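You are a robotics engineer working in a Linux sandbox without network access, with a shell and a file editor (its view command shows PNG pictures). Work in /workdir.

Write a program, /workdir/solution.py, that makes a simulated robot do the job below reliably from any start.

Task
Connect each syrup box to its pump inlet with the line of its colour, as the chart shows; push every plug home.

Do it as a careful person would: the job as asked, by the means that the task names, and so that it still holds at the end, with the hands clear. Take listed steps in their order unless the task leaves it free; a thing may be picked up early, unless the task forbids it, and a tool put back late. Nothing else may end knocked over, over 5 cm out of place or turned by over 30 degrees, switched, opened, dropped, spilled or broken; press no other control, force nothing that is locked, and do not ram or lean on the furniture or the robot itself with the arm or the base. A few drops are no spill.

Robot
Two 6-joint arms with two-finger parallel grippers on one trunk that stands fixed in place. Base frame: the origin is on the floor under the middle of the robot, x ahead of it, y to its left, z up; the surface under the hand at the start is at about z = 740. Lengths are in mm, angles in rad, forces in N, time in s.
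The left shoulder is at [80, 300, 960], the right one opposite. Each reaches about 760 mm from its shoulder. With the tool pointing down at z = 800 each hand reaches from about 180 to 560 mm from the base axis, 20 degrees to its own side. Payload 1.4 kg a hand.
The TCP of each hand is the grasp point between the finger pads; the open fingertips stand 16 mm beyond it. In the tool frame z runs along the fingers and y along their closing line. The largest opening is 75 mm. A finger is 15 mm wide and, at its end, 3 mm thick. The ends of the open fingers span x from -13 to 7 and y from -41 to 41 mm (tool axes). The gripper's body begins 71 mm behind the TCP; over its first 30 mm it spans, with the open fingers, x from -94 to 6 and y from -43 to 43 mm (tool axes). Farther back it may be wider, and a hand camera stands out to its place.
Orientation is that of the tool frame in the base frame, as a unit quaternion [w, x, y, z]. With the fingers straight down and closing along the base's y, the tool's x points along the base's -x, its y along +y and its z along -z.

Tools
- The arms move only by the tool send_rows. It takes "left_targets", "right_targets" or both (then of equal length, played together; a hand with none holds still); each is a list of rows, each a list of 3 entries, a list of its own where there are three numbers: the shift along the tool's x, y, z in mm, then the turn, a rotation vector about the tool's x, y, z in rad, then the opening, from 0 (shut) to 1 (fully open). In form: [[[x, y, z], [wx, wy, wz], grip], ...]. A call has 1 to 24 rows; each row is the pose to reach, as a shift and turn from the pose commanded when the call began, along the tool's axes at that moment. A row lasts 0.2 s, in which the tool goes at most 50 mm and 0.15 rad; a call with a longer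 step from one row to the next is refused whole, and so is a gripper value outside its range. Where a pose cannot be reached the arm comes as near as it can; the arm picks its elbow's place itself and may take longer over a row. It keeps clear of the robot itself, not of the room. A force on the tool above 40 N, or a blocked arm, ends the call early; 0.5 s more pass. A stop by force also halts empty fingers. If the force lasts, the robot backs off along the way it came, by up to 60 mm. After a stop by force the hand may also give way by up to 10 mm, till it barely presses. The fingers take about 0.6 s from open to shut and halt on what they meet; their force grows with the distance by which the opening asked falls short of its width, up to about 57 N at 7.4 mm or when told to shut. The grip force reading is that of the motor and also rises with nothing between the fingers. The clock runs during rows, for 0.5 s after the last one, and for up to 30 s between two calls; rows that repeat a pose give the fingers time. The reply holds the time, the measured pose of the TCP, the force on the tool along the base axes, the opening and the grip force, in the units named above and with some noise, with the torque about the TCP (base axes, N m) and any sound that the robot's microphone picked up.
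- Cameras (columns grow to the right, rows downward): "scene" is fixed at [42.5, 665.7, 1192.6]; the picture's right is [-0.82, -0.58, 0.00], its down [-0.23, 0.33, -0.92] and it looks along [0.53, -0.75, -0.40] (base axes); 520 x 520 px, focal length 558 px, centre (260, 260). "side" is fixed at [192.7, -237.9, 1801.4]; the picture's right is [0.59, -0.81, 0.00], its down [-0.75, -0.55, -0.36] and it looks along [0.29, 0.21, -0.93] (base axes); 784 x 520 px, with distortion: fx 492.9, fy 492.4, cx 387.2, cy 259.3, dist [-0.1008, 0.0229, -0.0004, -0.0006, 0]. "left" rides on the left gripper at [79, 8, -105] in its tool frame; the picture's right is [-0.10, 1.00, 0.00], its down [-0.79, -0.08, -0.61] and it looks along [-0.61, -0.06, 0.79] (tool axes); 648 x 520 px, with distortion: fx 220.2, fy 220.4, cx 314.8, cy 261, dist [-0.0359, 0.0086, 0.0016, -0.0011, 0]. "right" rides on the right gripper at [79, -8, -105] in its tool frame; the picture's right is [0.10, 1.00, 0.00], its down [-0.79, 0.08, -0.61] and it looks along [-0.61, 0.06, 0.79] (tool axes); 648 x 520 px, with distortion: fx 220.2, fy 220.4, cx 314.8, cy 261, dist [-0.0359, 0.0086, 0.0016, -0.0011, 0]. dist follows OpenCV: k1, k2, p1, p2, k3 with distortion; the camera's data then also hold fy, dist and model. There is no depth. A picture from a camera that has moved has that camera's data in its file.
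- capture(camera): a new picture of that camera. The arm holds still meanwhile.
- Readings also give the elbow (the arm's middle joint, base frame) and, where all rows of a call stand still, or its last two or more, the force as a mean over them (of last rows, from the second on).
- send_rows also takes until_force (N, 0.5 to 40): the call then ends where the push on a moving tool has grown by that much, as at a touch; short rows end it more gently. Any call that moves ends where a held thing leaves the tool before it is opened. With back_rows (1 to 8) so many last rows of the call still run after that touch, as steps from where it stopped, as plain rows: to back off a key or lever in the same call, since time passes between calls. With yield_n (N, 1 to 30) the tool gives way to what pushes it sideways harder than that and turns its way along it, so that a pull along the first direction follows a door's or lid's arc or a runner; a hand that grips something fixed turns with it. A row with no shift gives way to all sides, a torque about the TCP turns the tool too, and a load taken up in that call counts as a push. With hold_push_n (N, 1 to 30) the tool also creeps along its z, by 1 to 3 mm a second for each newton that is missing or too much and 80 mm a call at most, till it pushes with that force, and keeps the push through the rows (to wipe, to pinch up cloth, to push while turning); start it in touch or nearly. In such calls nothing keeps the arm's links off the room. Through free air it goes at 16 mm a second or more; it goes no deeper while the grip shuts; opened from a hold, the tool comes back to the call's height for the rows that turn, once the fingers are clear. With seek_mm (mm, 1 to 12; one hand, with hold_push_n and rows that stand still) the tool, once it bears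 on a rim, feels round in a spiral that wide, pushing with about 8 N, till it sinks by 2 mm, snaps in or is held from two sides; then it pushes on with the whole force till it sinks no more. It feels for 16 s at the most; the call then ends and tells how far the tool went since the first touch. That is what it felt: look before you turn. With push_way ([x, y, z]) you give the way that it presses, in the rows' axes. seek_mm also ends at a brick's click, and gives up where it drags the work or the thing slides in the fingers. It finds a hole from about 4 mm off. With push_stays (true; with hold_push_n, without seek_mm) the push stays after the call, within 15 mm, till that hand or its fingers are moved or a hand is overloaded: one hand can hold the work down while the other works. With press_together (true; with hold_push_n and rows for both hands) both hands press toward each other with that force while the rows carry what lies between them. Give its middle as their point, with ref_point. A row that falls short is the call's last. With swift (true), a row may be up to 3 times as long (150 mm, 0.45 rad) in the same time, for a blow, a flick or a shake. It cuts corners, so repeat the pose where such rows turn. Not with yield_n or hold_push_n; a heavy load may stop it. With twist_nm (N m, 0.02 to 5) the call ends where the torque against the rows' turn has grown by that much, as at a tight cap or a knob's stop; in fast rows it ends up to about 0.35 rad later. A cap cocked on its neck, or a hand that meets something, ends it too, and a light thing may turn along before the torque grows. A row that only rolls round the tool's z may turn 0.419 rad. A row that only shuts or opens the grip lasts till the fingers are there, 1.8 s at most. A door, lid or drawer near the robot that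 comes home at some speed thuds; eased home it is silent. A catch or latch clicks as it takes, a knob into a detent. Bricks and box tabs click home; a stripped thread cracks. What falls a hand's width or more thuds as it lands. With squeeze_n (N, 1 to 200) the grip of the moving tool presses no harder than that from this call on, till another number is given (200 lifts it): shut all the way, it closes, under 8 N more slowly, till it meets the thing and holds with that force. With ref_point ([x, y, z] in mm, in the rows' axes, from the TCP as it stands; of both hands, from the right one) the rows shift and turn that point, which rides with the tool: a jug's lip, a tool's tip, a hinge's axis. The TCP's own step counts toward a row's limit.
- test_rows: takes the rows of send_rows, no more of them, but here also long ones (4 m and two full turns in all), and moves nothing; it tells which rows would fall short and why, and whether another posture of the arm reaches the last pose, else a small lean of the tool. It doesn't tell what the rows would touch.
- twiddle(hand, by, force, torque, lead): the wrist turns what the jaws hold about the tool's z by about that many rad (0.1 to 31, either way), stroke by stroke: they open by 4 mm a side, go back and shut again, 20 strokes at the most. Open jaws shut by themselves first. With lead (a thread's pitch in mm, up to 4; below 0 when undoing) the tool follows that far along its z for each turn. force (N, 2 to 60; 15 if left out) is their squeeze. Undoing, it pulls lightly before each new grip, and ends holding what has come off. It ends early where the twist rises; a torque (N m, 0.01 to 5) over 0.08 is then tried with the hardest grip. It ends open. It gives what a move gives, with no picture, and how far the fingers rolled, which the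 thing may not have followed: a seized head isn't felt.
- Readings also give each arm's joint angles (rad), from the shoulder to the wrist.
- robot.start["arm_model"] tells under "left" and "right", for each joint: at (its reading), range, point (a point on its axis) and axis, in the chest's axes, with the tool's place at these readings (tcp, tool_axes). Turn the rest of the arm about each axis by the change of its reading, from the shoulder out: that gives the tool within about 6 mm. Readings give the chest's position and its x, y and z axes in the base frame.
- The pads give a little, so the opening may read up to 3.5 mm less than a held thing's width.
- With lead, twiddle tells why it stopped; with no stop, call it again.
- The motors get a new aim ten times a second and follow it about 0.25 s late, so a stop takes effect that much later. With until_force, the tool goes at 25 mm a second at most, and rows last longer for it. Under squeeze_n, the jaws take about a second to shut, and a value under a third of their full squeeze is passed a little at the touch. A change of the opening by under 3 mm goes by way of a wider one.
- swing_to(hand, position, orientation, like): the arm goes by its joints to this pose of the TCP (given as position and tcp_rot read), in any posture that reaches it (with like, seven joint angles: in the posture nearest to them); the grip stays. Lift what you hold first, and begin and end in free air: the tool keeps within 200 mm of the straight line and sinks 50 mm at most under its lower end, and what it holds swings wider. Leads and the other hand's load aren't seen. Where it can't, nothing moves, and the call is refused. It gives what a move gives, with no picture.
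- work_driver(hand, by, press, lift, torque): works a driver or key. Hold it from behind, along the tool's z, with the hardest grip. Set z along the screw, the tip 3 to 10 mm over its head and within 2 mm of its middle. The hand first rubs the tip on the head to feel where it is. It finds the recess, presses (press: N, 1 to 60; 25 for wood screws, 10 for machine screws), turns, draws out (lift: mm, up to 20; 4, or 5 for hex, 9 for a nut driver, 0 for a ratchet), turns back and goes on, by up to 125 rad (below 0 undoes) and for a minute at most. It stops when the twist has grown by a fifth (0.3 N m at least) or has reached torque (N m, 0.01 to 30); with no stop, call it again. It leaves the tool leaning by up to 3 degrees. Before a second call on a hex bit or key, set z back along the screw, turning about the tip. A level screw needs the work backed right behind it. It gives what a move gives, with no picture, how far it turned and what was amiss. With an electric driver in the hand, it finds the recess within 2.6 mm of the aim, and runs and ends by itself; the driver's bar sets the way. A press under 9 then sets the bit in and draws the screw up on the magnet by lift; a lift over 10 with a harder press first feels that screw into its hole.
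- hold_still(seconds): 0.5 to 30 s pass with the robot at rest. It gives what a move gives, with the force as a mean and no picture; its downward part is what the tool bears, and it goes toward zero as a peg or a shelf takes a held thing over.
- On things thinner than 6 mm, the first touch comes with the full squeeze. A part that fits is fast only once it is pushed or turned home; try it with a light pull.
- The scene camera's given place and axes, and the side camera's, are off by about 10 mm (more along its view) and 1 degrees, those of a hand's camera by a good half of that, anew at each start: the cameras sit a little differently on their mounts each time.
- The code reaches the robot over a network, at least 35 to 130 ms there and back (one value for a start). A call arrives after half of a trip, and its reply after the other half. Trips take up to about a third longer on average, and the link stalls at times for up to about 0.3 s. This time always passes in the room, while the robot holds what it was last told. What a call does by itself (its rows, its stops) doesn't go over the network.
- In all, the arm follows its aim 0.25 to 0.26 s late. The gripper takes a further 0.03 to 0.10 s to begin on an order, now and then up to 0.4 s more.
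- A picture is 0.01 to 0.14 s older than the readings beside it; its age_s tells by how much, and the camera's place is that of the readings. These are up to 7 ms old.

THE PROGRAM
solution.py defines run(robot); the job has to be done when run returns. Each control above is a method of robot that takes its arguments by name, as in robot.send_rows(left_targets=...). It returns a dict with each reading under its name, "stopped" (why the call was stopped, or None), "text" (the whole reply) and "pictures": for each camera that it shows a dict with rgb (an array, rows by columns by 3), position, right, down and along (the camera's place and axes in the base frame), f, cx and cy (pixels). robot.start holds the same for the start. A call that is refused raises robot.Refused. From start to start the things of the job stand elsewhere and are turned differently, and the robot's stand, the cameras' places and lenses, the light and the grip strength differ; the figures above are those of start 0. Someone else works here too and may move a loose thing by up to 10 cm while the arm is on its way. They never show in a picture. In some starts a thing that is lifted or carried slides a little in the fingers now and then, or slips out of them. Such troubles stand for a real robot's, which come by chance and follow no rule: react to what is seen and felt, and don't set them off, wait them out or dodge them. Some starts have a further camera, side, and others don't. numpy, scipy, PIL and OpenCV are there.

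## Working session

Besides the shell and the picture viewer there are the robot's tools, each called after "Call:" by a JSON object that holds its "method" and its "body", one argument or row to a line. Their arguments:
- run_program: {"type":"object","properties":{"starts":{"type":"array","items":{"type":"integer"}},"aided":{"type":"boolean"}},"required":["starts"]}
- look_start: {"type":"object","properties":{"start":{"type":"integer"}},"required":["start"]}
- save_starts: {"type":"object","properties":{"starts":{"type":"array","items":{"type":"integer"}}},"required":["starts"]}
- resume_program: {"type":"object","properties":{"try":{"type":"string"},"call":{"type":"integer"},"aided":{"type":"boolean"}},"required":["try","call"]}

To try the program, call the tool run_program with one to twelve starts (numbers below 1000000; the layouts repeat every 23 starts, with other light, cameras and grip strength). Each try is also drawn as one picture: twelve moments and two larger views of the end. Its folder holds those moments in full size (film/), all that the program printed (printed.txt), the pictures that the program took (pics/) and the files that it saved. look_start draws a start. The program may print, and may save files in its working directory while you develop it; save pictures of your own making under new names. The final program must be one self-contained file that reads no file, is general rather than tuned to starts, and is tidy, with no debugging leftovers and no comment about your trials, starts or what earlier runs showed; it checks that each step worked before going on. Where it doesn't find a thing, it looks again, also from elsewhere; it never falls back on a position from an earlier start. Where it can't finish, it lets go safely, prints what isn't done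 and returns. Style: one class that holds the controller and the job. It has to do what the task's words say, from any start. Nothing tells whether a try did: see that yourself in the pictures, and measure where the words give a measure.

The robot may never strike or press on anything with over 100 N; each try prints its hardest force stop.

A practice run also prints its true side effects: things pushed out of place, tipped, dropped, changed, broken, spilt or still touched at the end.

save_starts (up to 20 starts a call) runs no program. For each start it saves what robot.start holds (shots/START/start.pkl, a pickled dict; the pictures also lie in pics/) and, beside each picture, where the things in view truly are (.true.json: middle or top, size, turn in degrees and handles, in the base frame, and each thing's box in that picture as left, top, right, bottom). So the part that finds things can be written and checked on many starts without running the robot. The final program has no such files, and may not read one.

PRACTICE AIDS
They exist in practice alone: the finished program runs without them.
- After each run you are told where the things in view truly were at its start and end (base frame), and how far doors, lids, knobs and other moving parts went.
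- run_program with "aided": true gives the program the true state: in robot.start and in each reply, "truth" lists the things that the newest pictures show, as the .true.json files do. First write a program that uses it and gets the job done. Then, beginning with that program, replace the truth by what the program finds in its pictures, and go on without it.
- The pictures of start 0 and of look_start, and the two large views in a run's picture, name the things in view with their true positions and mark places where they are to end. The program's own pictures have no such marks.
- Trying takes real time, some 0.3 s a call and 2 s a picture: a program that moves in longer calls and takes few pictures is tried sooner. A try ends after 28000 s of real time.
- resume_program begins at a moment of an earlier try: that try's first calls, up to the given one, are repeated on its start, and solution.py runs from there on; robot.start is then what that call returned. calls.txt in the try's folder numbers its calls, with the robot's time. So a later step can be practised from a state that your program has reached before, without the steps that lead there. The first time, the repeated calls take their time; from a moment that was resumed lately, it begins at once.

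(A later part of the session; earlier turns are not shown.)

```bash
cd /workdir && ls && wc -l parts/*.py && cat parts/0head.py parts/1motion.py
```

```text
__pycache__
base.py
cam.py
dev.py
e1.py
e10.py
e11.py
e2.py
e3.py
e4.py
e5.py
e6.py
e7.py
e8.py
e9.py
ed.py
kin.py
mk.sh
mont.py
parts
pics
replay.py
runs
shots
sm.py
solution.py
start0
t_a.py
t_b.py
t_c.py
t_chart.py
t_col.py
t_d.py
t_dim.py
t_find.py
t_fing.py
t_held.py
t_hold.py
t_hold2.py
t_hold3.py
t_ik.py
t_kin.py
t_mod.py
t_plan.py
t_plug.py
t_rect.py
t_stiff.py
tmp
vis.py
   80 parts/0head.py
  214 parts/1motion.py
  366 parts/2vision.py
  118 parts/3plugs.py
   45 parts/4chart.py
  162 parts/5plan.py
  227 parts/6handle.py
   97 parts/7job.py
 1309 total
"""Connects each syrup box to its pump inlet with the line of its colour.

Lengths are in mm, angles in rad. A pose is a pair (position, rotation matrix).
"Read" poses are those that the motors report; all others are corrected by a
calibration that the hand cameras keep up against the fronts of boxes and pump.
"""
import itertools
from types import SimpleNamespace as Record

import cv2
import numpy as np
from scipy.optimize import linear_sum_assignment
from scipy.spatial.transform import Rotation

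DEG = np.pi / 180
X, Y, Z = np.eye(3)
SPOKES = np.array([(0, np.cos(a), np.sin(a)) for a in np.arange(24) * 15 * DEG])
SIDES = {"left": 1, "right": -1}
JOINTS = [0, 1, 3, 4, 5, 6]
JOINT_STIFFNESS = np.array([80e3, 80e3, 80e3, 10e3, 10e3, 10e3])  # N mm / rad
# How far a joint's aim leads it when it runs down and up; refined while working.
FRICTION_LEAD = np.array([[-6, -22, -18, -17, -16, -15], [6, 18, 12, 16, 16, 15]]) / 1000

# Hue, its tolerance and the least saturation of each line and label.
COLOURS = {"red": (2, 12, 0.5), "yellow": (49, 8, 0.52), "blue": (223, 18, 0.4),
           "orange": (23.5, 7, 0.5), "green": (120, 34, 0.32)}
TABLE_COLOUR = np.array([200, 185, 160])
FRONTS = [*COLOURS, "pump"]

TABLE = 740.0
SOCKET_HEIGHT = 45.0
INLET_PITCH = 46.0
SIZES = {name: np.array([150, 250, 120] if name == "pump" else [150, 110, 135]) for name in FRONTS}
GRID_STEP = 2
GRID = np.moveaxis(np.mgrid[170:690:GRID_STEP, -720:720:GRID_STEP, TABLE:TABLE + 1][..., 0], 0, 2)

# A plug, measured along its axis from the middle of its coloured barrel.
BARREL_RADIUS = 9.0
BARREL_END = 15.0
NOZZLE_END = 31.0
FERRULE_END = -27.0
LINE_LENGTH = 550.0

# The hand leans back by TILT to keep its body off the boxes; TIP is then its lowest point.
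TILT = 40 * DEG
TIP = np.array([5.7, 0.0, 16.0])
WRIST = np.array([-44.0, 0.0, -166.0])
GRASP_BEHIND = 11.0
HELD_WIDTH = (13.5, 17.9)
HOVER, OVER_HOSES, ON_TABLE = 75.0, 5.5, -3.0  # heights aimed at with TIP
CARRY_PACE = 28.0
ROUNDS = 40

# Where the tip is aimed, aside and above a socket, and where it feels round from there.
AIM = np.array([0.0, 0.6])
PECKS = np.array([(0, 0), (0, 2), (0, -1.8), (1.7, 0.3), (-1.7, 0.3), (0, 3.8), (0, -3.5)])

# Places to look from: x, y, z, heading and tilt.
SURVEY = [(330, 160, 960, -10, 42), (340, 300, 930, -50, 30), (340, 240, 940, 30, 35)]
OUTLOOKS = [(340, 320, 925, 0, 20), (360, 170, 960, -10, 12), (350, 430, 940, -10, 15)]


class SyrupLines:
    def __init__(self, robot):
        self.robot = robot
        self.reading = dict(robot.start)
        self.arms = {name: self.make_arm(name, 13 * i) for i, name in enumerate(SIDES)}
        # The calibration holds, for each arm, joint offsets, shoulder sag and camera
        # mount, and then x, y and turn of each front.
        arm = [0.01, 0.02, 0.02, 0.04, 0.04, 0.06, 0.02, 7, 7, 7, 0.01, 0.01, 0.01]
        self.state = np.zeros(26 + 3 * len(FRONTS))
        self.spread = np.diag(np.square(2 * arm + [50, 50, 0.2] * len(FRONTS)))
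        self.slots = {name: slice(26 + 3 * i, 29 + 3 * i) for i, name in enumerate(FRONTS)}
        self.found = set()
        self.chart = np.zeros((5, 5))
        self.ports = []
        self.ground = {}
        self.failed = []
        self.snapped = False

    # ---------------------------------------------------------------- geometry

    @staticmethod
    def turn(vector):
        return cv2.Rodrigues(np.asarray(vector, float))[0]

    @staticmethod
    def turn_of(matrix):
        return Rotation.from_matrix(matrix).as_rotvec()

    @staticmethod
    def unit(vectors):
        return vectors / (np.linalg.norm(vectors, axis=-1, keepdims=True) + 1e-12)

    @staticmethod
    def level(heading):
        return np.array([np.cos(heading), np.sin(heading), 0.0])

    @staticmethod
    def heading_of(axis):
        return np.arctan2(axis[1], axis[0])

    def attitude(self, heading, tilt, lean=0.0):
        """Tool axes: fingers down, camera looking along heading, leaning back and aside."""
        return (self.turn(heading * Z) @ self.turn(lean * X) @ self.turn(-tilt * Y)
                @ np.diag([-1.0, 1.0, -1.0]))

    def make_arm(self, name, first):
        start = self.robot.start
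        model = start["arm_model"][name]
        chest, axes = np.array(start["chest position"]), np.array(start["chest axes"])
        tool = Rotation.from_matrix((np.array(model["tool_axes"]) @ axes).T).as_matrix()
        picture = start["pictures"][name]
        upright = np.c_[picture["right"], picture["down"], picture["along"]] * [-1, -1, 1]
        arm = Record(
            name=name, side=SIDES[name], slot=slice(first, first + 13),
            zero=np.array(model["at"])[JOINTS], limits=np.array(model["range"])[JOINTS].T,
            points=chest + np.array(model["point"])[JOINTS] @ axes,
            axes=self.unit(np.array(model["axis"])[JOINTS] @ axes),
            tool=(chest + np.array(model["tcp"]) @ axes, tool),
            lead=FRICTION_LEAD.copy(), slack=np.zeros(6), held=None, gains=None,
            opening=min(start[name + "_opening"], 75.0))
        arm.camera = ((picture["position"] - arm.tool[0]) @ tool,
                      Rotation.from_matrix(tool.T @ upright).as_matrix())
        arm.joints = self.inverse(arm, self.read_pose(arm), arm.zero)[0]
        arm.aim = arm.joints.copy()
        return arm

    def forward(self, arm, joints):
        """The tool's position and axes, and a point on and the direction of each joint axis."""
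        turn, shift, points, axes = np.eye(3), np.zeros(3), [], []
        for point, axis, angle in zip(arm.points, arm.axes, joints - arm.zero):
            points.append(turn @ point + shift)
            axes.append(turn @ axis)
            turn = turn @ self.turn(axis * angle)
            shift = points[-1] - turn @ point
        return turn @ arm.tool[0] + shift, turn @ arm.tool[1], np.array(points), np.array(axes)

    def inverse(self, arm, pose, joints=(0, 0.9, 1.6, 0.3, 1.57, 0)):
        """Joint angles for a pose, without regard to their ends, and whether they reach it."""
        joints = np.array(joints, float)
        for _ in range(30):
            position, turn, points, axes = self.forward(arm, joints)
            error = np.r_[(pose[0] - position) / 200, self.turn_of(pose[1] @ turn.T)]
            if error @ error < 1e-9:
                return joints, True
            rates = np.c_[np.cross(axes, position - points) / 200, axes]
            step = np.linalg.solve(rates @ rates.T + 1e-3 * np.eye(6), rates @ error)
            joints += step * min(1.0, 0.5 / np.abs(step).max())
        return joints, False

    def read_pose(self, arm):
        w, x, y, z = self.reading[arm.name + "_tcp_rot"]
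        return (np.array(self.reading[arm.name + "_position"], float),
                Rotation.from_quat([x, y, z, w]).as_matrix())

    def reach_of(self, arm, joints):
        """How far out the wrist is, from about -1 to 1: the shoulder sags with it."""
        points = self.forward(arm, joints)[2]
        return np.linalg.norm((points[3] - points[1])[:2]) / 200 - 1.5

    def offsets(self, arm, joints):
        """True joint angles less read ones."""
        own = self.state[arm.slot]
        return own[:6] + arm.slack + np.eye(6)[1] * own[6] * self.reach_of(arm, joints)

    def pose(self, arm):
        return self.forward(arm, arm.joints + self.offsets(arm, arm.joints))[:2]

    def joints_for(self, arm, pose, margin=0.0):
        """The joint readings at which the tool has this pose, or None if there are none."""
        joints, reached = self.inverse(arm, pose)
        joints -= self.offsets(arm, joints)
        low, high = arm.limits
        stretched = joints[2] < 0.35 + 2 * margin
        if not reached or stretched or min(*(joints - low), *(high - joints)) < 0.035 + margin:
            return None
        return joints

    # ------------------------------------------------------------------ motion

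    def note(self, reply):
        self.reading.update(reply)
        self.snapped |= "snap" in str(reply.get("heard"))
        for arm in self.arms.values():
            joints = np.array(self.reading[arm.name + "_joint angles"])[JOINTS]
            arm.joints = self.inverse(arm, self.read_pose(arm), joints)[0]

    def send(self, arm, aims, **options):
        """Plays joint aims as rows, one each; False if the robot stopped on the way."""
        aims = np.clip(aims, arm.limits[0] + 0.004, arm.limits[1] - 0.004)
        for first in range(0, len(aims), 24):
            origin, axes = self.forward(arm, arm.aim)[:2]
            rows = []
            for aim in aims[first:first + 24]:
                position, turn = self.forward(arm, aim)[:2]
                rows.append([((position - origin) @ axes).tolist(),
                             self.turn_of(axes.T @ turn).tolist(), arm.opening / 75])
            self.note(self.robot.send_rows(**{arm.name + "_targets": rows}, **options))
            arm.aim = aim
            if self.reading["stopped"] or "out of reach" in self.reading["text"]:
                self.rest(arm)
                return False
        return True

    def rest(self, arm):
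        """Commands the pose where the arm is, so that the commanded pose is known."""
        arm.aim = arm.joints.copy()
        try:
            self.note(self.robot.swing_to(
                hand=arm.name, position=self.reading[arm.name + "_position"],
                orientation=self.reading[arm.name + "_tcp_rot"],
                like=self.reading[arm.name + "_joint angles"]))
        except self.robot.Refused:
            pass

    def steps(self, arm, start, goal, pace):
        """Joint aims from start to goal that move the tool by at most pace each."""
        probes = [self.forward(arm, joints) for joints in np.linspace(start, goal, 7)]
        count = max(max(np.linalg.norm(b[0] - a[0]) / pace,
                        np.linalg.norm(self.turn_of(a[1].T @ b[1])) / min(0.13, pace / 120))
                    for a, b in zip(probes, probes[1:]))
        return list(np.linspace(start, goal, int(6 * count) + 2)[1:])

    def led(self, arm, joints, change):
        """The aim at which joints that run in the sense of change come to rest there."""
        return joints + np.where(change > 0, arm.lead[1], arm.lead[0])

    def learn_friction(self, arm, goal, change, gain):
        for j in np.flatnonzero(np.abs(change) > 0.012):
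            arm.lead[int(change[j] > 0), j] += gain * np.clip(goal[j] - arm.joints[j], -0.02, 0.02)
        arm.lead = np.clip(arm.lead, FRICTION_LEAD - 0.03, FRICTION_LEAD + 0.03)

    def drive(self, arm, way, pace=35.0, learn=True):
        """Goes through joint readings, leading each joint by what its friction holds back."""
        aims = [arm.aim]
        for previous, goal in zip([arm.joints, *way], way):
            change = goal - previous
            aim = np.where(np.abs(change) > 0.001, self.led(arm, goal, change), aims[-1])
            aims += self.steps(arm, aims[-1], aim, pace)
        easing = [aims[-1] + share * (aims[-2] - aims[-1]) for share in (0.4, 0.12, 0, 0)]
        if not self.send(arm, aims[1:-1] + easing):
            return False
        if learn:
            self.learn_friction(arm, goal, change, 0.5)
        return True

    def move(self, arm, *poses, pace=35.0, learn=True):
        """Goes through poses; False if one is out of reach or the arm was stopped."""
        way = [self.joints_for(arm, pose) for pose in poses]
        return all(joints is not None for joints in way) and self.drive(arm, way, pace, learn)

    def run_up(self, arm, pose, point, way):
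        """A joint motion that brings a point of the tool straight in and turns every joint."""
        goal, changes = self.inverse(arm, pose)[0], []
        for yaw, pitch in itertools.product((-0.03, 0, 0.03), repeat=2):
            turn = self.turn(yaw * Z) @ pose[1] @ self.turn(pitch * Y)
            start = pose[0] + (pose[1] - turn) @ point - 9 * way
            changes.append(goal - self.inverse(arm, (start, turn), goal)[0])
        return max(changes, key=lambda change: np.abs(change[:5]).min())

    def land(self, arm, pose, run_up, gain):
        """Backs off and runs up to a pose: joints that start from rest would stick or jump."""
        goal = self.joints_for(arm, pose)
        if goal is None:
            return False
        back, aim = self.led(arm, goal - run_up, -run_up), self.led(arm, goal, run_up)
        if not self.send(arm, [*self.steps(arm, arm.aim, back, 15), back,
                               *np.linspace(aim - run_up, aim, 5), aim]):
            return False
        self.learn_friction(arm, goal, np.sign(run_up), gain)
        return True

    def press(self, arm, pose, point, force):
        """Aims so far past a pose that the soft joints there bear a force at a tool's point."""
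        goal = self.joints_for(arm, pose)
        if goal is None:
            return False
        ahead = self.inverse(arm, (pose[0] + 2 * self.unit(force), pose[1]), goal)[0]
        change = ahead - self.offsets(arm, goal) - goal
        position, turn, pivots, hinges = self.forward(arm, ahead)
        give = np.cross(hinges, position + turn @ point - pivots) @ force / JOINT_STIFFNESS
        aim = np.where(np.abs(change) > 0.001, self.led(arm, goal, change), goal) + give
        return self.send(arm, self.steps(arm, arm.aim, aim, 25))

    def relax(self, arm):
        return self.send(arm, self.steps(arm, arm.aim, arm.joints + arm.lead.mean(axis=0), 40))

    def grip(self, arm, opening):
        """Sets the fingers' opening and gives the one that they reach."""
        arm.opening = opening
        self.send(arm, [arm.aim] * 2)
        return self.reading[arm.name + "_opening"]
```

```bash
cd /workdir && cat parts/2vision.py parts/3plugs.py
```

```text
    # ---------------------------------------------------------------- pictures

    def snap(self, arm):
        """A new picture from a hand camera, turned upright, with its colour maps."""
        picture = self.robot.capture(camera=arm.name)["pictures"][arm.name]
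        rgb = np.asarray(picture["rgb"])[::-1, ::-1].astype(np.float32)
        size = np.array(rgb.shape[1::-1])
        view = Record(
            arm=arm, joints=arm.joints, opening=self.reading[arm.name + "_opening"], size=size,
            focal=np.array([picture["f"], picture.get("fy", picture["f"])]),
            centre=size - 1 - np.array([picture["cx"], picture["cy"]]),
            lens=np.array(picture.get("dist", np.zeros(5))) * [1, 1, -1, -1, 1])
        self.place_camera(view)
        self.mask_view(view)
        if arm.gains is None:
            arm.gains = self.balance(view, rgb)
        view.rgb = rgb * arm.gains
        view.maps = self.colour_maps(view.rgb, np.clip((rgb[..., 0] - 238) / 14, 0, 1))
        return view

    def balance(self, view, rgb):
        """A camera's gains that give the table under its hand a standard colour."""
        spots = np.mgrid[0:150:5, -150:150:5, 0:1].reshape(3, -1).T + [*view.tool[0][:2], TABLE]
        colours = self.sample(rgb, self.project(view, spots)) + 1
        unclipped = colours[colours[:, 0] <= max(240, np.percentile(colours[:, 0], 20))]
        tint = np.median(unclipped / unclipped[:, 2:], axis=0)
        return np.float32(TABLE_COLOUR / (tint * np.percentile(colours[:, 2], 75)))

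    @staticmethod
    def colour_maps(rgb, glare):
        """How well each pixel fits each colour, from 0 to 1."""
        def above(excess, blur):
            return np.clip(excess / blur + 0.5, 0, 1)

        smooth = cv2.GaussianBlur(rgb, (0, 0), 0.6)
        hue, saturation, value = cv2.split(cv2.cvtColor(smooth, cv2.COLOR_RGB2HSV))
        maps = {}
        for colour, (middle, tolerance, least) in COLOURS.items():
            if colour in ("orange", "yellow"):  # overexposure turns them greener
                middle, tolerance = middle + 5 * glare, tolerance + 4 * glare
            if colour == "orange":  # where it is as dim as cardboard it has to be purer
                least = np.clip(least + (200 - value) / 220, least, 0.73)
            maps[colour] = (above(tolerance - np.abs((hue - middle + 180) % 360 - 180), 3)
                            * above(saturation - least, 0.1) * above(value - 25, 15))
        near = np.ones((9, 9))
        grey = maps["grey"] = smooth.min(axis=2)
        maps["white"] = above(0.36 - saturation, 0.12)
        maps["bright"] = above(grey / (cv2.dilate(grey, near) + 1) - 0.7, 0.3)
        maps["dark"] = above(0.68 - value / (cv2.dilate(value, near) + 1), 0.3)
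        return maps

    def place_camera(self, view):
        arm = view.arm
        mount = self.state[arm.slot][7:]
        position, turn, view.pivots, view.hinges = self.forward(
            arm, view.joints + self.offsets(arm, view.joints))
        view.tool = position, turn
        view.eye = position + turn @ (arm.camera[0] + mount[:3])
        view.axes = turn @ self.turn(mount[3:]) @ arm.camera[1]

    @staticmethod
    def project(view, points):
        """Pixels of points; those out of sight fall outside the picture."""
        local = (points - view.eye) @ view.axes
        depth = np.maximum(local[..., 2], 0.4 * np.hypot(local[..., 0], local[..., 1]) + 1e-6)
        x, y = local[..., 0] / depth, local[..., 1] / depth
        k1, k2, p1, p2, k3 = view.lens
        r = x * x + y * y
        gain = 1 + r * (k1 + r * (k2 + r * k3))
        bent = np.stack([x * gain + 2 * p1 * x * y + p2 * (r + 2 * x * x),
                         y * gain + 2 * p2 * x * y + p1 * (r + 2 * y * y)], -1)
        return bent * view.focal + view.centre

    @staticmethod
    def rays(view, pixels):
        bent = (np.reshape(pixels, (-1, 1, 2)) - view.centre) / view.focal
        flat = cv2.undistortPoints(bent, np.eye(3), view.lens).reshape(-1, 2)
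        return np.c_[flat, np.ones(len(flat))] @ view.axes.T

    def on_level(self, view, pixels, height):
        rays = self.rays(view, pixels)
        return view.eye + rays * (height - view.eye[2]) / np.minimum(rays[:, 2:], -1e-3)

    @staticmethod
    def sample(image, pixels, outside=0.0):
        shape = pixels.shape[:-1]
        values = cv2.remap(image, pixels.reshape(shape[0], -1, 2).astype(np.float32), None,
                           cv2.INTER_LINEAR, borderValue=(outside,) * 3)
        return values.reshape(shape + image.shape[2:])

    @staticmethod
    def finger_outline(opening, side):
        """A finger's outer edge, its end and its inner front edge, in the tool frame."""
        lines = ([(5.7, 2.8, 15), (5.7, 7.55, -11.5), (5.7, 20.4, -42)],
                 [(5.2, 0.4, 16), (5.2, 1.4, 16)],
                 [(-16.1, 0.2, 5), (-50.4, 2.2, -35)])
        return [(np.array(line) + Y * opening / 2) * [1, side, 1] for line in lines]

    def cover(self, view, solids):
        """The pixels that convex solids cover, each given by its corners."""
        mask = np.zeros(view.size[::-1], np.float32)
        for corners in solids:
            if np.max((corners - view.eye) @ view.axes[:, 2]) > 30:
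                pixels = np.rint(self.project(view, corners)).astype(np.int32)
                cv2.fillConvexPoly(mask, cv2.convexHull(pixels), 1.0)
        return mask

    def plug_corners(self, centre, axis):
        aside = self.unit(np.cross(Z, axis))
        spokes = SPOKES[:, 1:] @ [aside, np.cross(axis, aside)]
        return centre + np.vstack([along * axis + radius * spokes for along, radius in (
            (BARREL_END, BARREL_RADIUS), (-BARREL_END, BARREL_RADIUS), (FERRULE_END - 10, 3))])

    def mask_view(self, view):
        """Notes the pixels that the camera's own gripper covers, and plugs off the table."""
        position, turn = view.tool
        parts = [np.array(list(itertools.product((-90, 8), (-46, 46), (-62, -190))), float)]
        for side in (1, -1):
            root = np.array([(8, 31, -62), (8, 31, -78), (8, 2, -62), (-90, 2, -71),
                             (-90, 28, -71), (5.7, 0, 16), (-8, 0, 13), (5.7, 7.5, -11.5)])
            outer, end, inner = self.finger_outline(view.opening, side)
            parts += [(root + Y * view.opening / 2) * [1, side, 1],
                      np.vstack([outer[:2], end, inner])]
        hand = self.cover(view, [position + part @ turn.T for part in parts])
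        plugs = [self.seat(port) for port in self.ports if port.done]
        if view.arm.held:
            plugs.append((position + turn @ view.arm.held.centre, turn @ view.arm.held.axis))
        raised = self.cover(view, [self.plug_corners(*plug) for plug in plugs])
        view.hand = cv2.dilate(hand, np.ones((5, 5)))
        view.hidden = np.maximum(view.hand, cv2.dilate(raised, np.ones((3, 3))))

    def in_sight(self, view, points, mask):
        return self.sample(mask, self.project(view, points), 1.0) < 0.5

    def find_edges(self, view, inside, points, along, outward, reach):
        """Looks across a model outline for the place where the map called inside ends.

        Gives the pixels found, the outline's normals in the picture, and which are sure.
        """
        pixels = self.project(view, points)
        normals = self.unit((self.project(view, points + 0.1 * along) - pixels)[:, ::-1] * [1, -1])
        out = self.project(view, points + 0.1 * outward) - pixels
        normals *= np.sign(np.sum(out * normals, axis=1, keepdims=True))
        steps = np.arange(-reach - 2, reach + 2.01, 0.5)
        across = pixels[:, None] + steps[:, None] * normals[:, None]
        rgb, member = self.sample(view.rgb, across), self.sample(view.maps[inside], across)
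        slope = np.linalg.norm(rgb[:, 4:] + rgb[:, 3:-1] - rgb[:, 1:-3] - rgb[:, :-4], axis=2) / 2
        before, middle, after = slope[:, 1:-3], slope[:, 2:-2], slope[:, 3:-1]
        drop = (member[:, :-8] - member[:, 8:]) * (middle >= np.maximum(before, after))
        score = drop * np.sqrt(middle) * np.exp(-0.5 * (steps[4:-4] / reach) ** 2)
        best = np.arange(len(points)), score.argmax(axis=1)
        bend = np.minimum(before - 2 * middle + after, -1e-6)[best]
        shift = steps[4:-4][best[1]] + 0.25 * np.clip((before - after)[best] / bend, -1, 1)
        found = pixels + shift[:, None] * normals
        framed = np.all((found > 3) & (found < view.size - 4), axis=1)
        return found, normals, framed & (drop[best] > 0.4) & (middle[best] > 7)

    def misfit(self, view, points, found, normals):
        """Distances from found edges in pixels, and their change with the points' places."""
        probes = self.project(view, points + 0.01 * np.array([0 * X, X, Y, Z])[:, None])
        distances = np.sum((probes - found) * normals, axis=2)
        return distances[0], (distances[1:] - distances[0]).T / 0.01

    # ------------------------------------------------------------- calibration

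    def front(self, name):
        """The foot of a front's middle, and its axes: x leads into the box or pump."""
        x, y, heading = self.state[self.slots[name]]
        return np.array([x, y, TABLE]), self.turn(heading * Z)

    def socket(self, name, index=2):
        """A socket's mouth and the way into it; the pump's count from the left."""
        foot, axes = self.front(name)
        return foot + axes @ [0, INLET_PITCH * (2 - index), SOCKET_HEIGHT], axes[:, 0]

    def seat(self, port):
        """Centre and axis of the barrel of a plug that is home."""
        mouth, way = self.socket(port.front, port.index)
        return mouth - BARREL_END * way, way

    @staticmethod
    def front_outline(name):
        """Rings and label of a front in its own axes: (map, points, outward directions)."""
        if name == "pump":
            rings = [12 * SPOKES + [0, INLET_PITCH * i, SOCKET_HEIGHT] for i in range(-2, 3)]
            return [("bright", np.vstack(rings), np.vstack([SPOKES] * 5))]
        label = np.vstack([np.linspace((0, -50, 128.3), (0, 50, 128.3), 20),
                           np.linspace((0, -50, 90.4), (0, 50, 90.4), 20),
                           np.linspace((0, 54.3, 95), (0, 54.3, 124), 8),
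                           np.linspace((0, -54.3, 95), (0, -54.3, 124), 8)])
        return [("white", 14.4 * SPOKES + SOCKET_HEIGHT * Z, SPOKES),
                (name, label, np.repeat([Z, -Z, Y, -Y], [20, 20, 8, 8], axis=0))]

    def match_front(self, view, name, reach):
        foot, axes = self.front(name)
        rows, expected = [np.zeros((0, 7))], 0
        for inside, local, outward in self.front_outline(name):
            points = foot + local @ axes.T
            shown = self.in_sight(view, points, view.hidden)
            shown &= np.linalg.norm(points - view.eye, axis=1) < 750
            shown &= self.unit(points - view.eye) @ axes[:, 0] > 0.25
            if shown.any():
                found, normals, sure = self.find_edges(
                    view, inside, points, np.cross(outward, X) @ axes.T, outward @ axes.T, reach)
                rows.append(np.c_[local, found, normals][sure & shown])
                expected += shown.sum()
        return Record(name=name, rows=np.vstack(rows), expected=expected)

    def match_fingers(self, view, reach):
        position, turn = view.tool
        rows = []
        for side in (1, -1):
            lines = self.finger_outline(view.opening, side)
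            for line, outward, count in zip(lines, (side * Y, Z, -side * Y), (14, 3, 14)):
                for a, b in zip(line, line[1:]):
                    local = np.linspace(a, b, count)
                    found, normals, sure = self.find_edges(
                        view, "dark", position + local @ turn.T, turn @ self.unit(b - a),
                        turn @ outward, reach)
                    rows.append(np.c_[local, found, normals][sure])
        return Record(name="fingers", rows=np.vstack(rows), expected=90)

    def equations(self, view, match):
        """A match's misfit and its change with the calibration and the joints' slack."""
        origin, axes = view.tool if match.name == "fingers" else self.front(match.name)
        points = origin + match.rows[:, :3] @ axes.T
        misfit, rates = self.misfit(view, points, match.rows[:, 3:5], match.rows[:, 5:])
        table = np.zeros((len(points), len(self.state) + 6))
        own = table[:, view.arm.slot]
        own[:, 7:10] = -rates @ view.tool[1]
        own[:, 10:] = np.cross(rates, points - view.eye) @ view.tool[1]
        if match.name != "fingers":
            for j in range(6):
                own[:, j] = np.cross(rates, points - view.pivots[j]) @ view.hinges[j]
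            own[:, 6] = own[:, 1] * self.reach_of(view.arm, view.joints)
            table[:, -6:] = own[:, :6]
            table[:, self.slots[match.name]] = np.c_[rates[:, :2],
                                                     np.cross(points - origin, rates)[:, 2]]
        return misfit, table

    def adjust(self, view, rounds):
        """One robust Kalman update of the calibration from a picture.

        Each round is a function that matches the model anew and the misfit to allow in it.
        Gives the names of the matches that fit in the end, and of those that do not.
        """
        arm, count = view.arm, len(self.state)
        prior = np.r_[self.state, np.zeros(6)]
        stiffness = np.zeros((count + 6, count + 6))
        stiffness[:count, :count] = np.linalg.inv(self.spread)
        stiffness[count:, count:] = np.diag(np.array([2.5, 1.5, 2, 4, 4, 4]) ** -2 * 1e6)
        for matcher, allowed in rounds:
            matches = [match for match in matcher() if match.expected]
            for _ in range(2):
                now = np.r_[self.state, arm.slack]
                normal, pull = stiffness.copy(), stiffness @ (prior - now)
                for match in matches:
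                    match.misfit, table = self.equations(view, match)
                    weighted = table.T / (1 + (match.misfit / allowed) ** 2) ** 2 / 0.4 ** 2
                    normal += weighted @ table
                    pull -= weighted @ match.misfit
                now += np.linalg.solve(normal, pull)
                self.state, arm.slack = now[:count], now[count:]
                self.place_camera(view)
        self.spread = np.linalg.inv(normal)[:count, :count]
        good = {m.name for m in matches if np.sum(np.abs(m.misfit) < 0.5) > 0.5 * m.expected}
        return good, {m.name for m in matches} - good

    def calibrate_mount(self, view):
        """Finds how the camera sits on its gripper from the open fingers in its picture."""
        saved = self.state.copy(), self.spread
        outlines = [self.finger_outline(view.opening, side) for side in (1, -1)]
        inner, outer = [], []
        for side, (edge, end, front) in zip((1, -1), outlines):
            for line, outward in ((edge[:2], side * Y), (edge[1:], side * Y), (front, -side * Y)):
                inner += list(np.linspace(*line, 8) - 1.5 * outward)
                outer += list(np.linspace(*line, 8) + 2.5 * outward)
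        shifts = np.array(list(itertools.product(np.arange(-18, 18.1, 1.5), repeat=3)))
        shade = np.log(view.rgb.max(axis=2) + 10)
        dark, light = (self.sample(shade, self.project(
            view, view.tool[0] + (np.array(points) - shifts[:, None]) @ view.tool[1].T))
            for points in (inner, outer))
        self.state[view.arm.slot][7:10] += shifts[np.clip(light - dark, -0.5, 0.5).sum(1).argmax()]
        self.place_camera(view)
        good, _ = self.adjust(view, [(lambda r=r: [self.match_fingers(view, r)], r / 2)
                                     for r in (4, 3, 2)])
        if not good:
            self.state, self.spread = saved
        self.place_camera(view)
        self.mask_view(view)
        return bool(good)

    def find_rings(self, view):
        """Pixels of the sockets seen from above: {front: [(index, pixel), ...]}."""
        grey = np.log(view.maps["grey"] + 10)
        pit = cv2.GaussianBlur(grey, (0, 0), 3.0) - cv2.GaussianBlur(grey, (0, 0), 1.2)
        peaks = (pit == cv2.dilate(pit, np.ones((7, 7)))) & (pit > 0.08) & (view.hidden == 0)
        pixels = np.argwhere(peaks)[:, ::-1].astype(float)
        centres = self.on_level(view, pixels, TABLE + SOCKET_HEIGHT)

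        def around(image, offsets):
            return self.sample(image, self.project(view, centres[:, None] + offsets))

        ring = np.percentile(around(grey, 8.5 * SPOKES), 15, axis=1)
        beyond = np.percentile(around(grey, 18.5 * SPOKES), 70, axis=1)
        ringed = (ring > beyond + 0.2) & (ring > self.sample(grey, pixels) + 0.15)
        ringed &= np.linalg.norm(centres - view.eye, axis=1) < 750
        label = np.array(list(itertools.product([0], range(-40, 41, 10), range(48, 82, 4))))
        rings = {}
        for colour in COLOURS:
            share = around(view.maps[colour], label).mean(axis=1) * ringed
            if share.max() > 0.3:
                rings[colour] = [(2, pixels[share.argmax()])]
        others = np.flatnonzero(ringed)
        for first, last in itertools.permutations(others, 2):
            span = centres[first] - centres[last]
            if abs(span[1] / (4 * INLET_PITCH) - 1) < 0.25 and abs(span[0]) < 80:
                row = np.linspace(centres[first], centres[last], 5)
                gaps = np.linalg.norm(row[:, None] - centres[others], axis=2)
                if gaps.min(axis=1).max() < 8:
                    rings["pump"] = list(enumerate(pixels[others[gaps.argmin(axis=1)]]))
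        return rings

    def loosen(self, name, shift, turn):
        """Allows for a front having moved by about that much."""
        self.spread = self.spread.copy()
        self.spread[self.slots[name], self.slots[name]] += np.diag([shift, shift, turn]) ** 2

    def register(self, view, search=False):
        """Fits the calibration to the fronts in a picture; gives those that were seen.

        With search, fronts that are new or have moved are looked for in all the picture.
        """
        rings = self.find_rings(view) if search else {}
        names = self.found | set(rings)
        saved = self.state, self.spread, view.arm.slack
        while True:
            self.state, self.spread, view.arm.slack = saved[0].copy(), *saved[1:]
            self.place_camera(view)
            anchors = [self.anchor(view, name, rings[name]) for name in rings if name in names]
            rounds = [(lambda: anchors, 100.0)] * (2 if anchors else 0)
            rounds += [(lambda r=r: [self.match_front(view, name, r) for name in sorted(names)],
                        r / 2) for r in (6, 4, 2.5, 1.5)]
            good, bad = self.adjust(view, rounds)
            if not bad:
                self.found |= good
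                return good
            names -= bad

    def anchor(self, view, name, rings):
        """A match of a front's ring centres; the front is put there if it was far off."""
        pixels = np.array([pixel for _, pixel in rings])
        place = self.on_level(view, pixels, TABLE + SOCKET_HEIGHT).mean(axis=0)
        doubt = 500 * np.sqrt(np.trace(self.spread[view.arm.slot, view.arm.slot][:6, :6]))
        if name not in self.found or np.linalg.norm(place - self.socket(name)[0]) > 4 + doubt:
            self.state[self.slots[name]] = place[0], place[1], 0.0
            self.loosen(name, 50, 0.2)
        rows = [[0, INLET_PITCH * (2 - index), SOCKET_HEIGHT, *pixel, *normal]
                for index, pixel in rings for normal in np.eye(2)]
        return Record(name=name, rows=np.array(rows), expected=len(rows))

    def look(self, arm, search=False):
        view = self.snap(arm)
        view.seen = self.register(view, search)
        return view

    # ------------------------------------------------------------------- plugs

    def barrel_outline(self, view, centre, axis):
        """Points of a barrel's silhouette, with the directions along and out of it."""
        sight = view.eye - centre
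        ahead = sight @ axis
        up = self.unit(sight - ahead * axis)
        aside = np.cross(axis, up)
        graze = np.arccos(min(BARREL_RADIUS / max(sight @ up, 1e-6), 1.0))
        angles = (np.arange(40) - 19.5) * np.pi / 20
        spokes = np.outer(np.cos(angles), up) + np.outer(np.sin(angles), aside)
        facing = np.abs(angles) < graze
        rows = []
        for end in (1, -1):
            lid_shown = end * ahead > BARREL_END
            for spoke in spokes[facing != lid_shown]:
                rows.append([end * BARREL_END * axis + BARREL_RADIUS * spoke,
                             np.cross(axis, spoke), spoke + end * axis])
        for side in (1, -1):
            spoke = np.cos(graze) * up + side * np.sin(graze) * aside
            for along in np.linspace(2 - BARREL_END, BARREL_END - 2, 9):
                rows.append([along * axis + BARREL_RADIUS * spoke, axis, spoke])
        points, along, outward = np.transpose(rows, (1, 0, 2))
        return centre + points, along, outward

    def barrel_shown(self, view, centre, axis, points):
        """Which outline points neither the fingers nor the plug's thin ends cover."""
        position, turn = view.tool
        free = self.in_sight(view, points, view.hand)
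        free |= (points - position) @ turn[:, 0] > TIP[0] + 1
        rays = self.unit(points - view.eye)
        toward = np.sign((view.eye - centre) @ axis)
        for along in (17, 21, 25, 29):
            spot = centre + toward * along * axis - view.eye
            free &= np.linalg.norm(np.cross(rays, spot), axis=1) > 6.2
        return free

    def fit_plug(self, view, colour, centre, axis, doubt):
        """Fits a plug's barrel to a picture, from a guess.

        doubt tells how far the guess may be off: along the axis, aside and upward,
        then in heading and in pitch. The result's fit is the share of the outline seen.
        """
        aside = self.unit(np.cross(Z, axis))
        frame = np.array([axis, aside, np.cross(axis, aside)])
        change, stiffness = np.zeros(5), np.diag(np.array(doubt, float) ** -2)
        plug = Record(colour=colour, centre=centre, axis=axis)
        for reach in (6, 5, 4, 3, 2, 1.5, 1.5):
            points, along, outward = self.barrel_outline(view, plug.centre, plug.axis)
            found, normals, sure = self.find_edges(view, colour, points, along, outward, reach)
            shown = self.barrel_shown(view, plug.centre, plug.axis, points)
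            misfit, rates = self.misfit(view, points, found, normals)
            rates = rates @ frame.T
            table = np.c_[rates, rates[:, 1:] * ((points - plug.centre) @ plug.axis)[:, None]]
            table[:, 3:] -= rates[:, :1] * ((points - plug.centre) @ frame[1:].T)
            weighted = table.T * (sure & shown) / (1 + (2 * misfit / reach) ** 2) ** 2 / 0.4 ** 2
            change -= np.linalg.solve(weighted @ table + stiffness,
                                      weighted @ misfit + stiffness @ change)
            plug.centre = centre + change[:3] @ frame
            plug.axis = self.unit(axis + change[3:] @ frame[1:])
        plug.fit = np.sum(sure & shown & (np.abs(misfit) < 0.7)) / max(shown.sum(), 20)
        return plug

    def map_table(self, view):
        """Notes where each colour lies on the table, and what of the table is in sight."""
        solids = []
        for name in self.found:
            foot, axes = self.front(name)
            corners = np.array(list(itertools.product((0, 1), (-0.5, 0.5), (0.19, 1))))
            solids.append(foot + corners * SIZES[name] @ axes.T)
        view.blocked = np.maximum(view.hidden, self.cover(view, solids))
        view.loose = {colour: view.maps[colour] * (1 - view.blocked) for colour in COLOURS}

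    def plug_scores(self, view, colour, centres, headings):
        """How like a lying plug the picture is at each centre and heading, up to about 1."""
        axes = np.c_[np.cos(headings), np.sin(headings), 0 * headings]
        sight = self.unit(view.eye - centres.mean(axis=0))
        across = self.unit(np.cross(axes, sight))

        def seen(image, alongs, asides):
            offsets = (np.reshape(alongs, (-1, 1, 1, 1)) * axes
                       + np.reshape(asides, (-1, 1, 1)) * across)
            return self.sample(image, self.project(view, centres[:, None, None, None] + offsets))

        own = view.loose[colour]
        barrel = seen(own, (-12, -6, 0, 6, 12), (-6, 0, 6)).mean(axis=(1, 2))
        flanks = seen(own, (-12, -4, 4, 12), (-12.5, 12.5)).mean(axis=(1, 2))
        necks = seen(own, (-26, -21, 21, 26), (-8, 8)).mean(axis=(1, 2))
        bare = sum(seen(own, (19 * end, 23 * end, 27 * end), 0).min(axis=(1, 2)) for end in (1, -1))
        hose = seen(own, (-34, -41, -48, -55), (-3, 0, 3)).max(axis=2).mean(axis=1)
        beyond = seen(own, (28, 34, 41, 48), (-3, 0, 3)).max(axis=2).mean(axis=1)
        nozzle, ferrule = (seen(view.maps["grey"], (20 * end, 25 * end), 0).mean(axis=(1, 2))
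                           for end in (1, -1))
        return (0.7 * (barrel - flanks) - 0.2 * (necks + bare) + 0.22 * (hose - beyond)
                + 0.08 * np.tanh((nozzle - ferrule) / 40))

    def find_plugs(self, view, colour):
        """The plugs of a colour that lie on the table in a picture."""
        grid = GRID + BARREL_RADIUS * Z
        mask = self.sample(view.loose[colour], self.project(view, grid))
        thick = cv2.GaussianBlur(mask, (0, 0), 7 / GRID_STEP)
        peaks = (thick == cv2.dilate(thick, np.ones((13, 13)))) & (thick > 0.42)
        plugs = []
        for centre in grid[peaks][np.argsort(-thick[peaks])[:12]]:
            headings = np.arange(0, 360, 10) * DEG
            for step in (3.0, 1.0):
                centres = centre + step * np.mgrid[-2:3, -2:3, 0:1].reshape(3, -1).T
                scores = self.plug_scores(view, colour, centres, headings)
                i, j = np.unravel_index(scores.argmax(), scores.shape)
                centre, headings = centres[i], headings[j] + np.arange(-8, 9, 2) * DEG
            if scores.max() > 0.45:
                plug = self.fit_plug(view, colour, centre, self.level(headings[4]),
                                     (3, 3, 0.3, 0.06, 0.01))
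                plug.quality = scores.max() + plug.fit / 2
                plug.distance = np.linalg.norm(centre - view.eye)
                plugs.append(plug)
        return plugs
```

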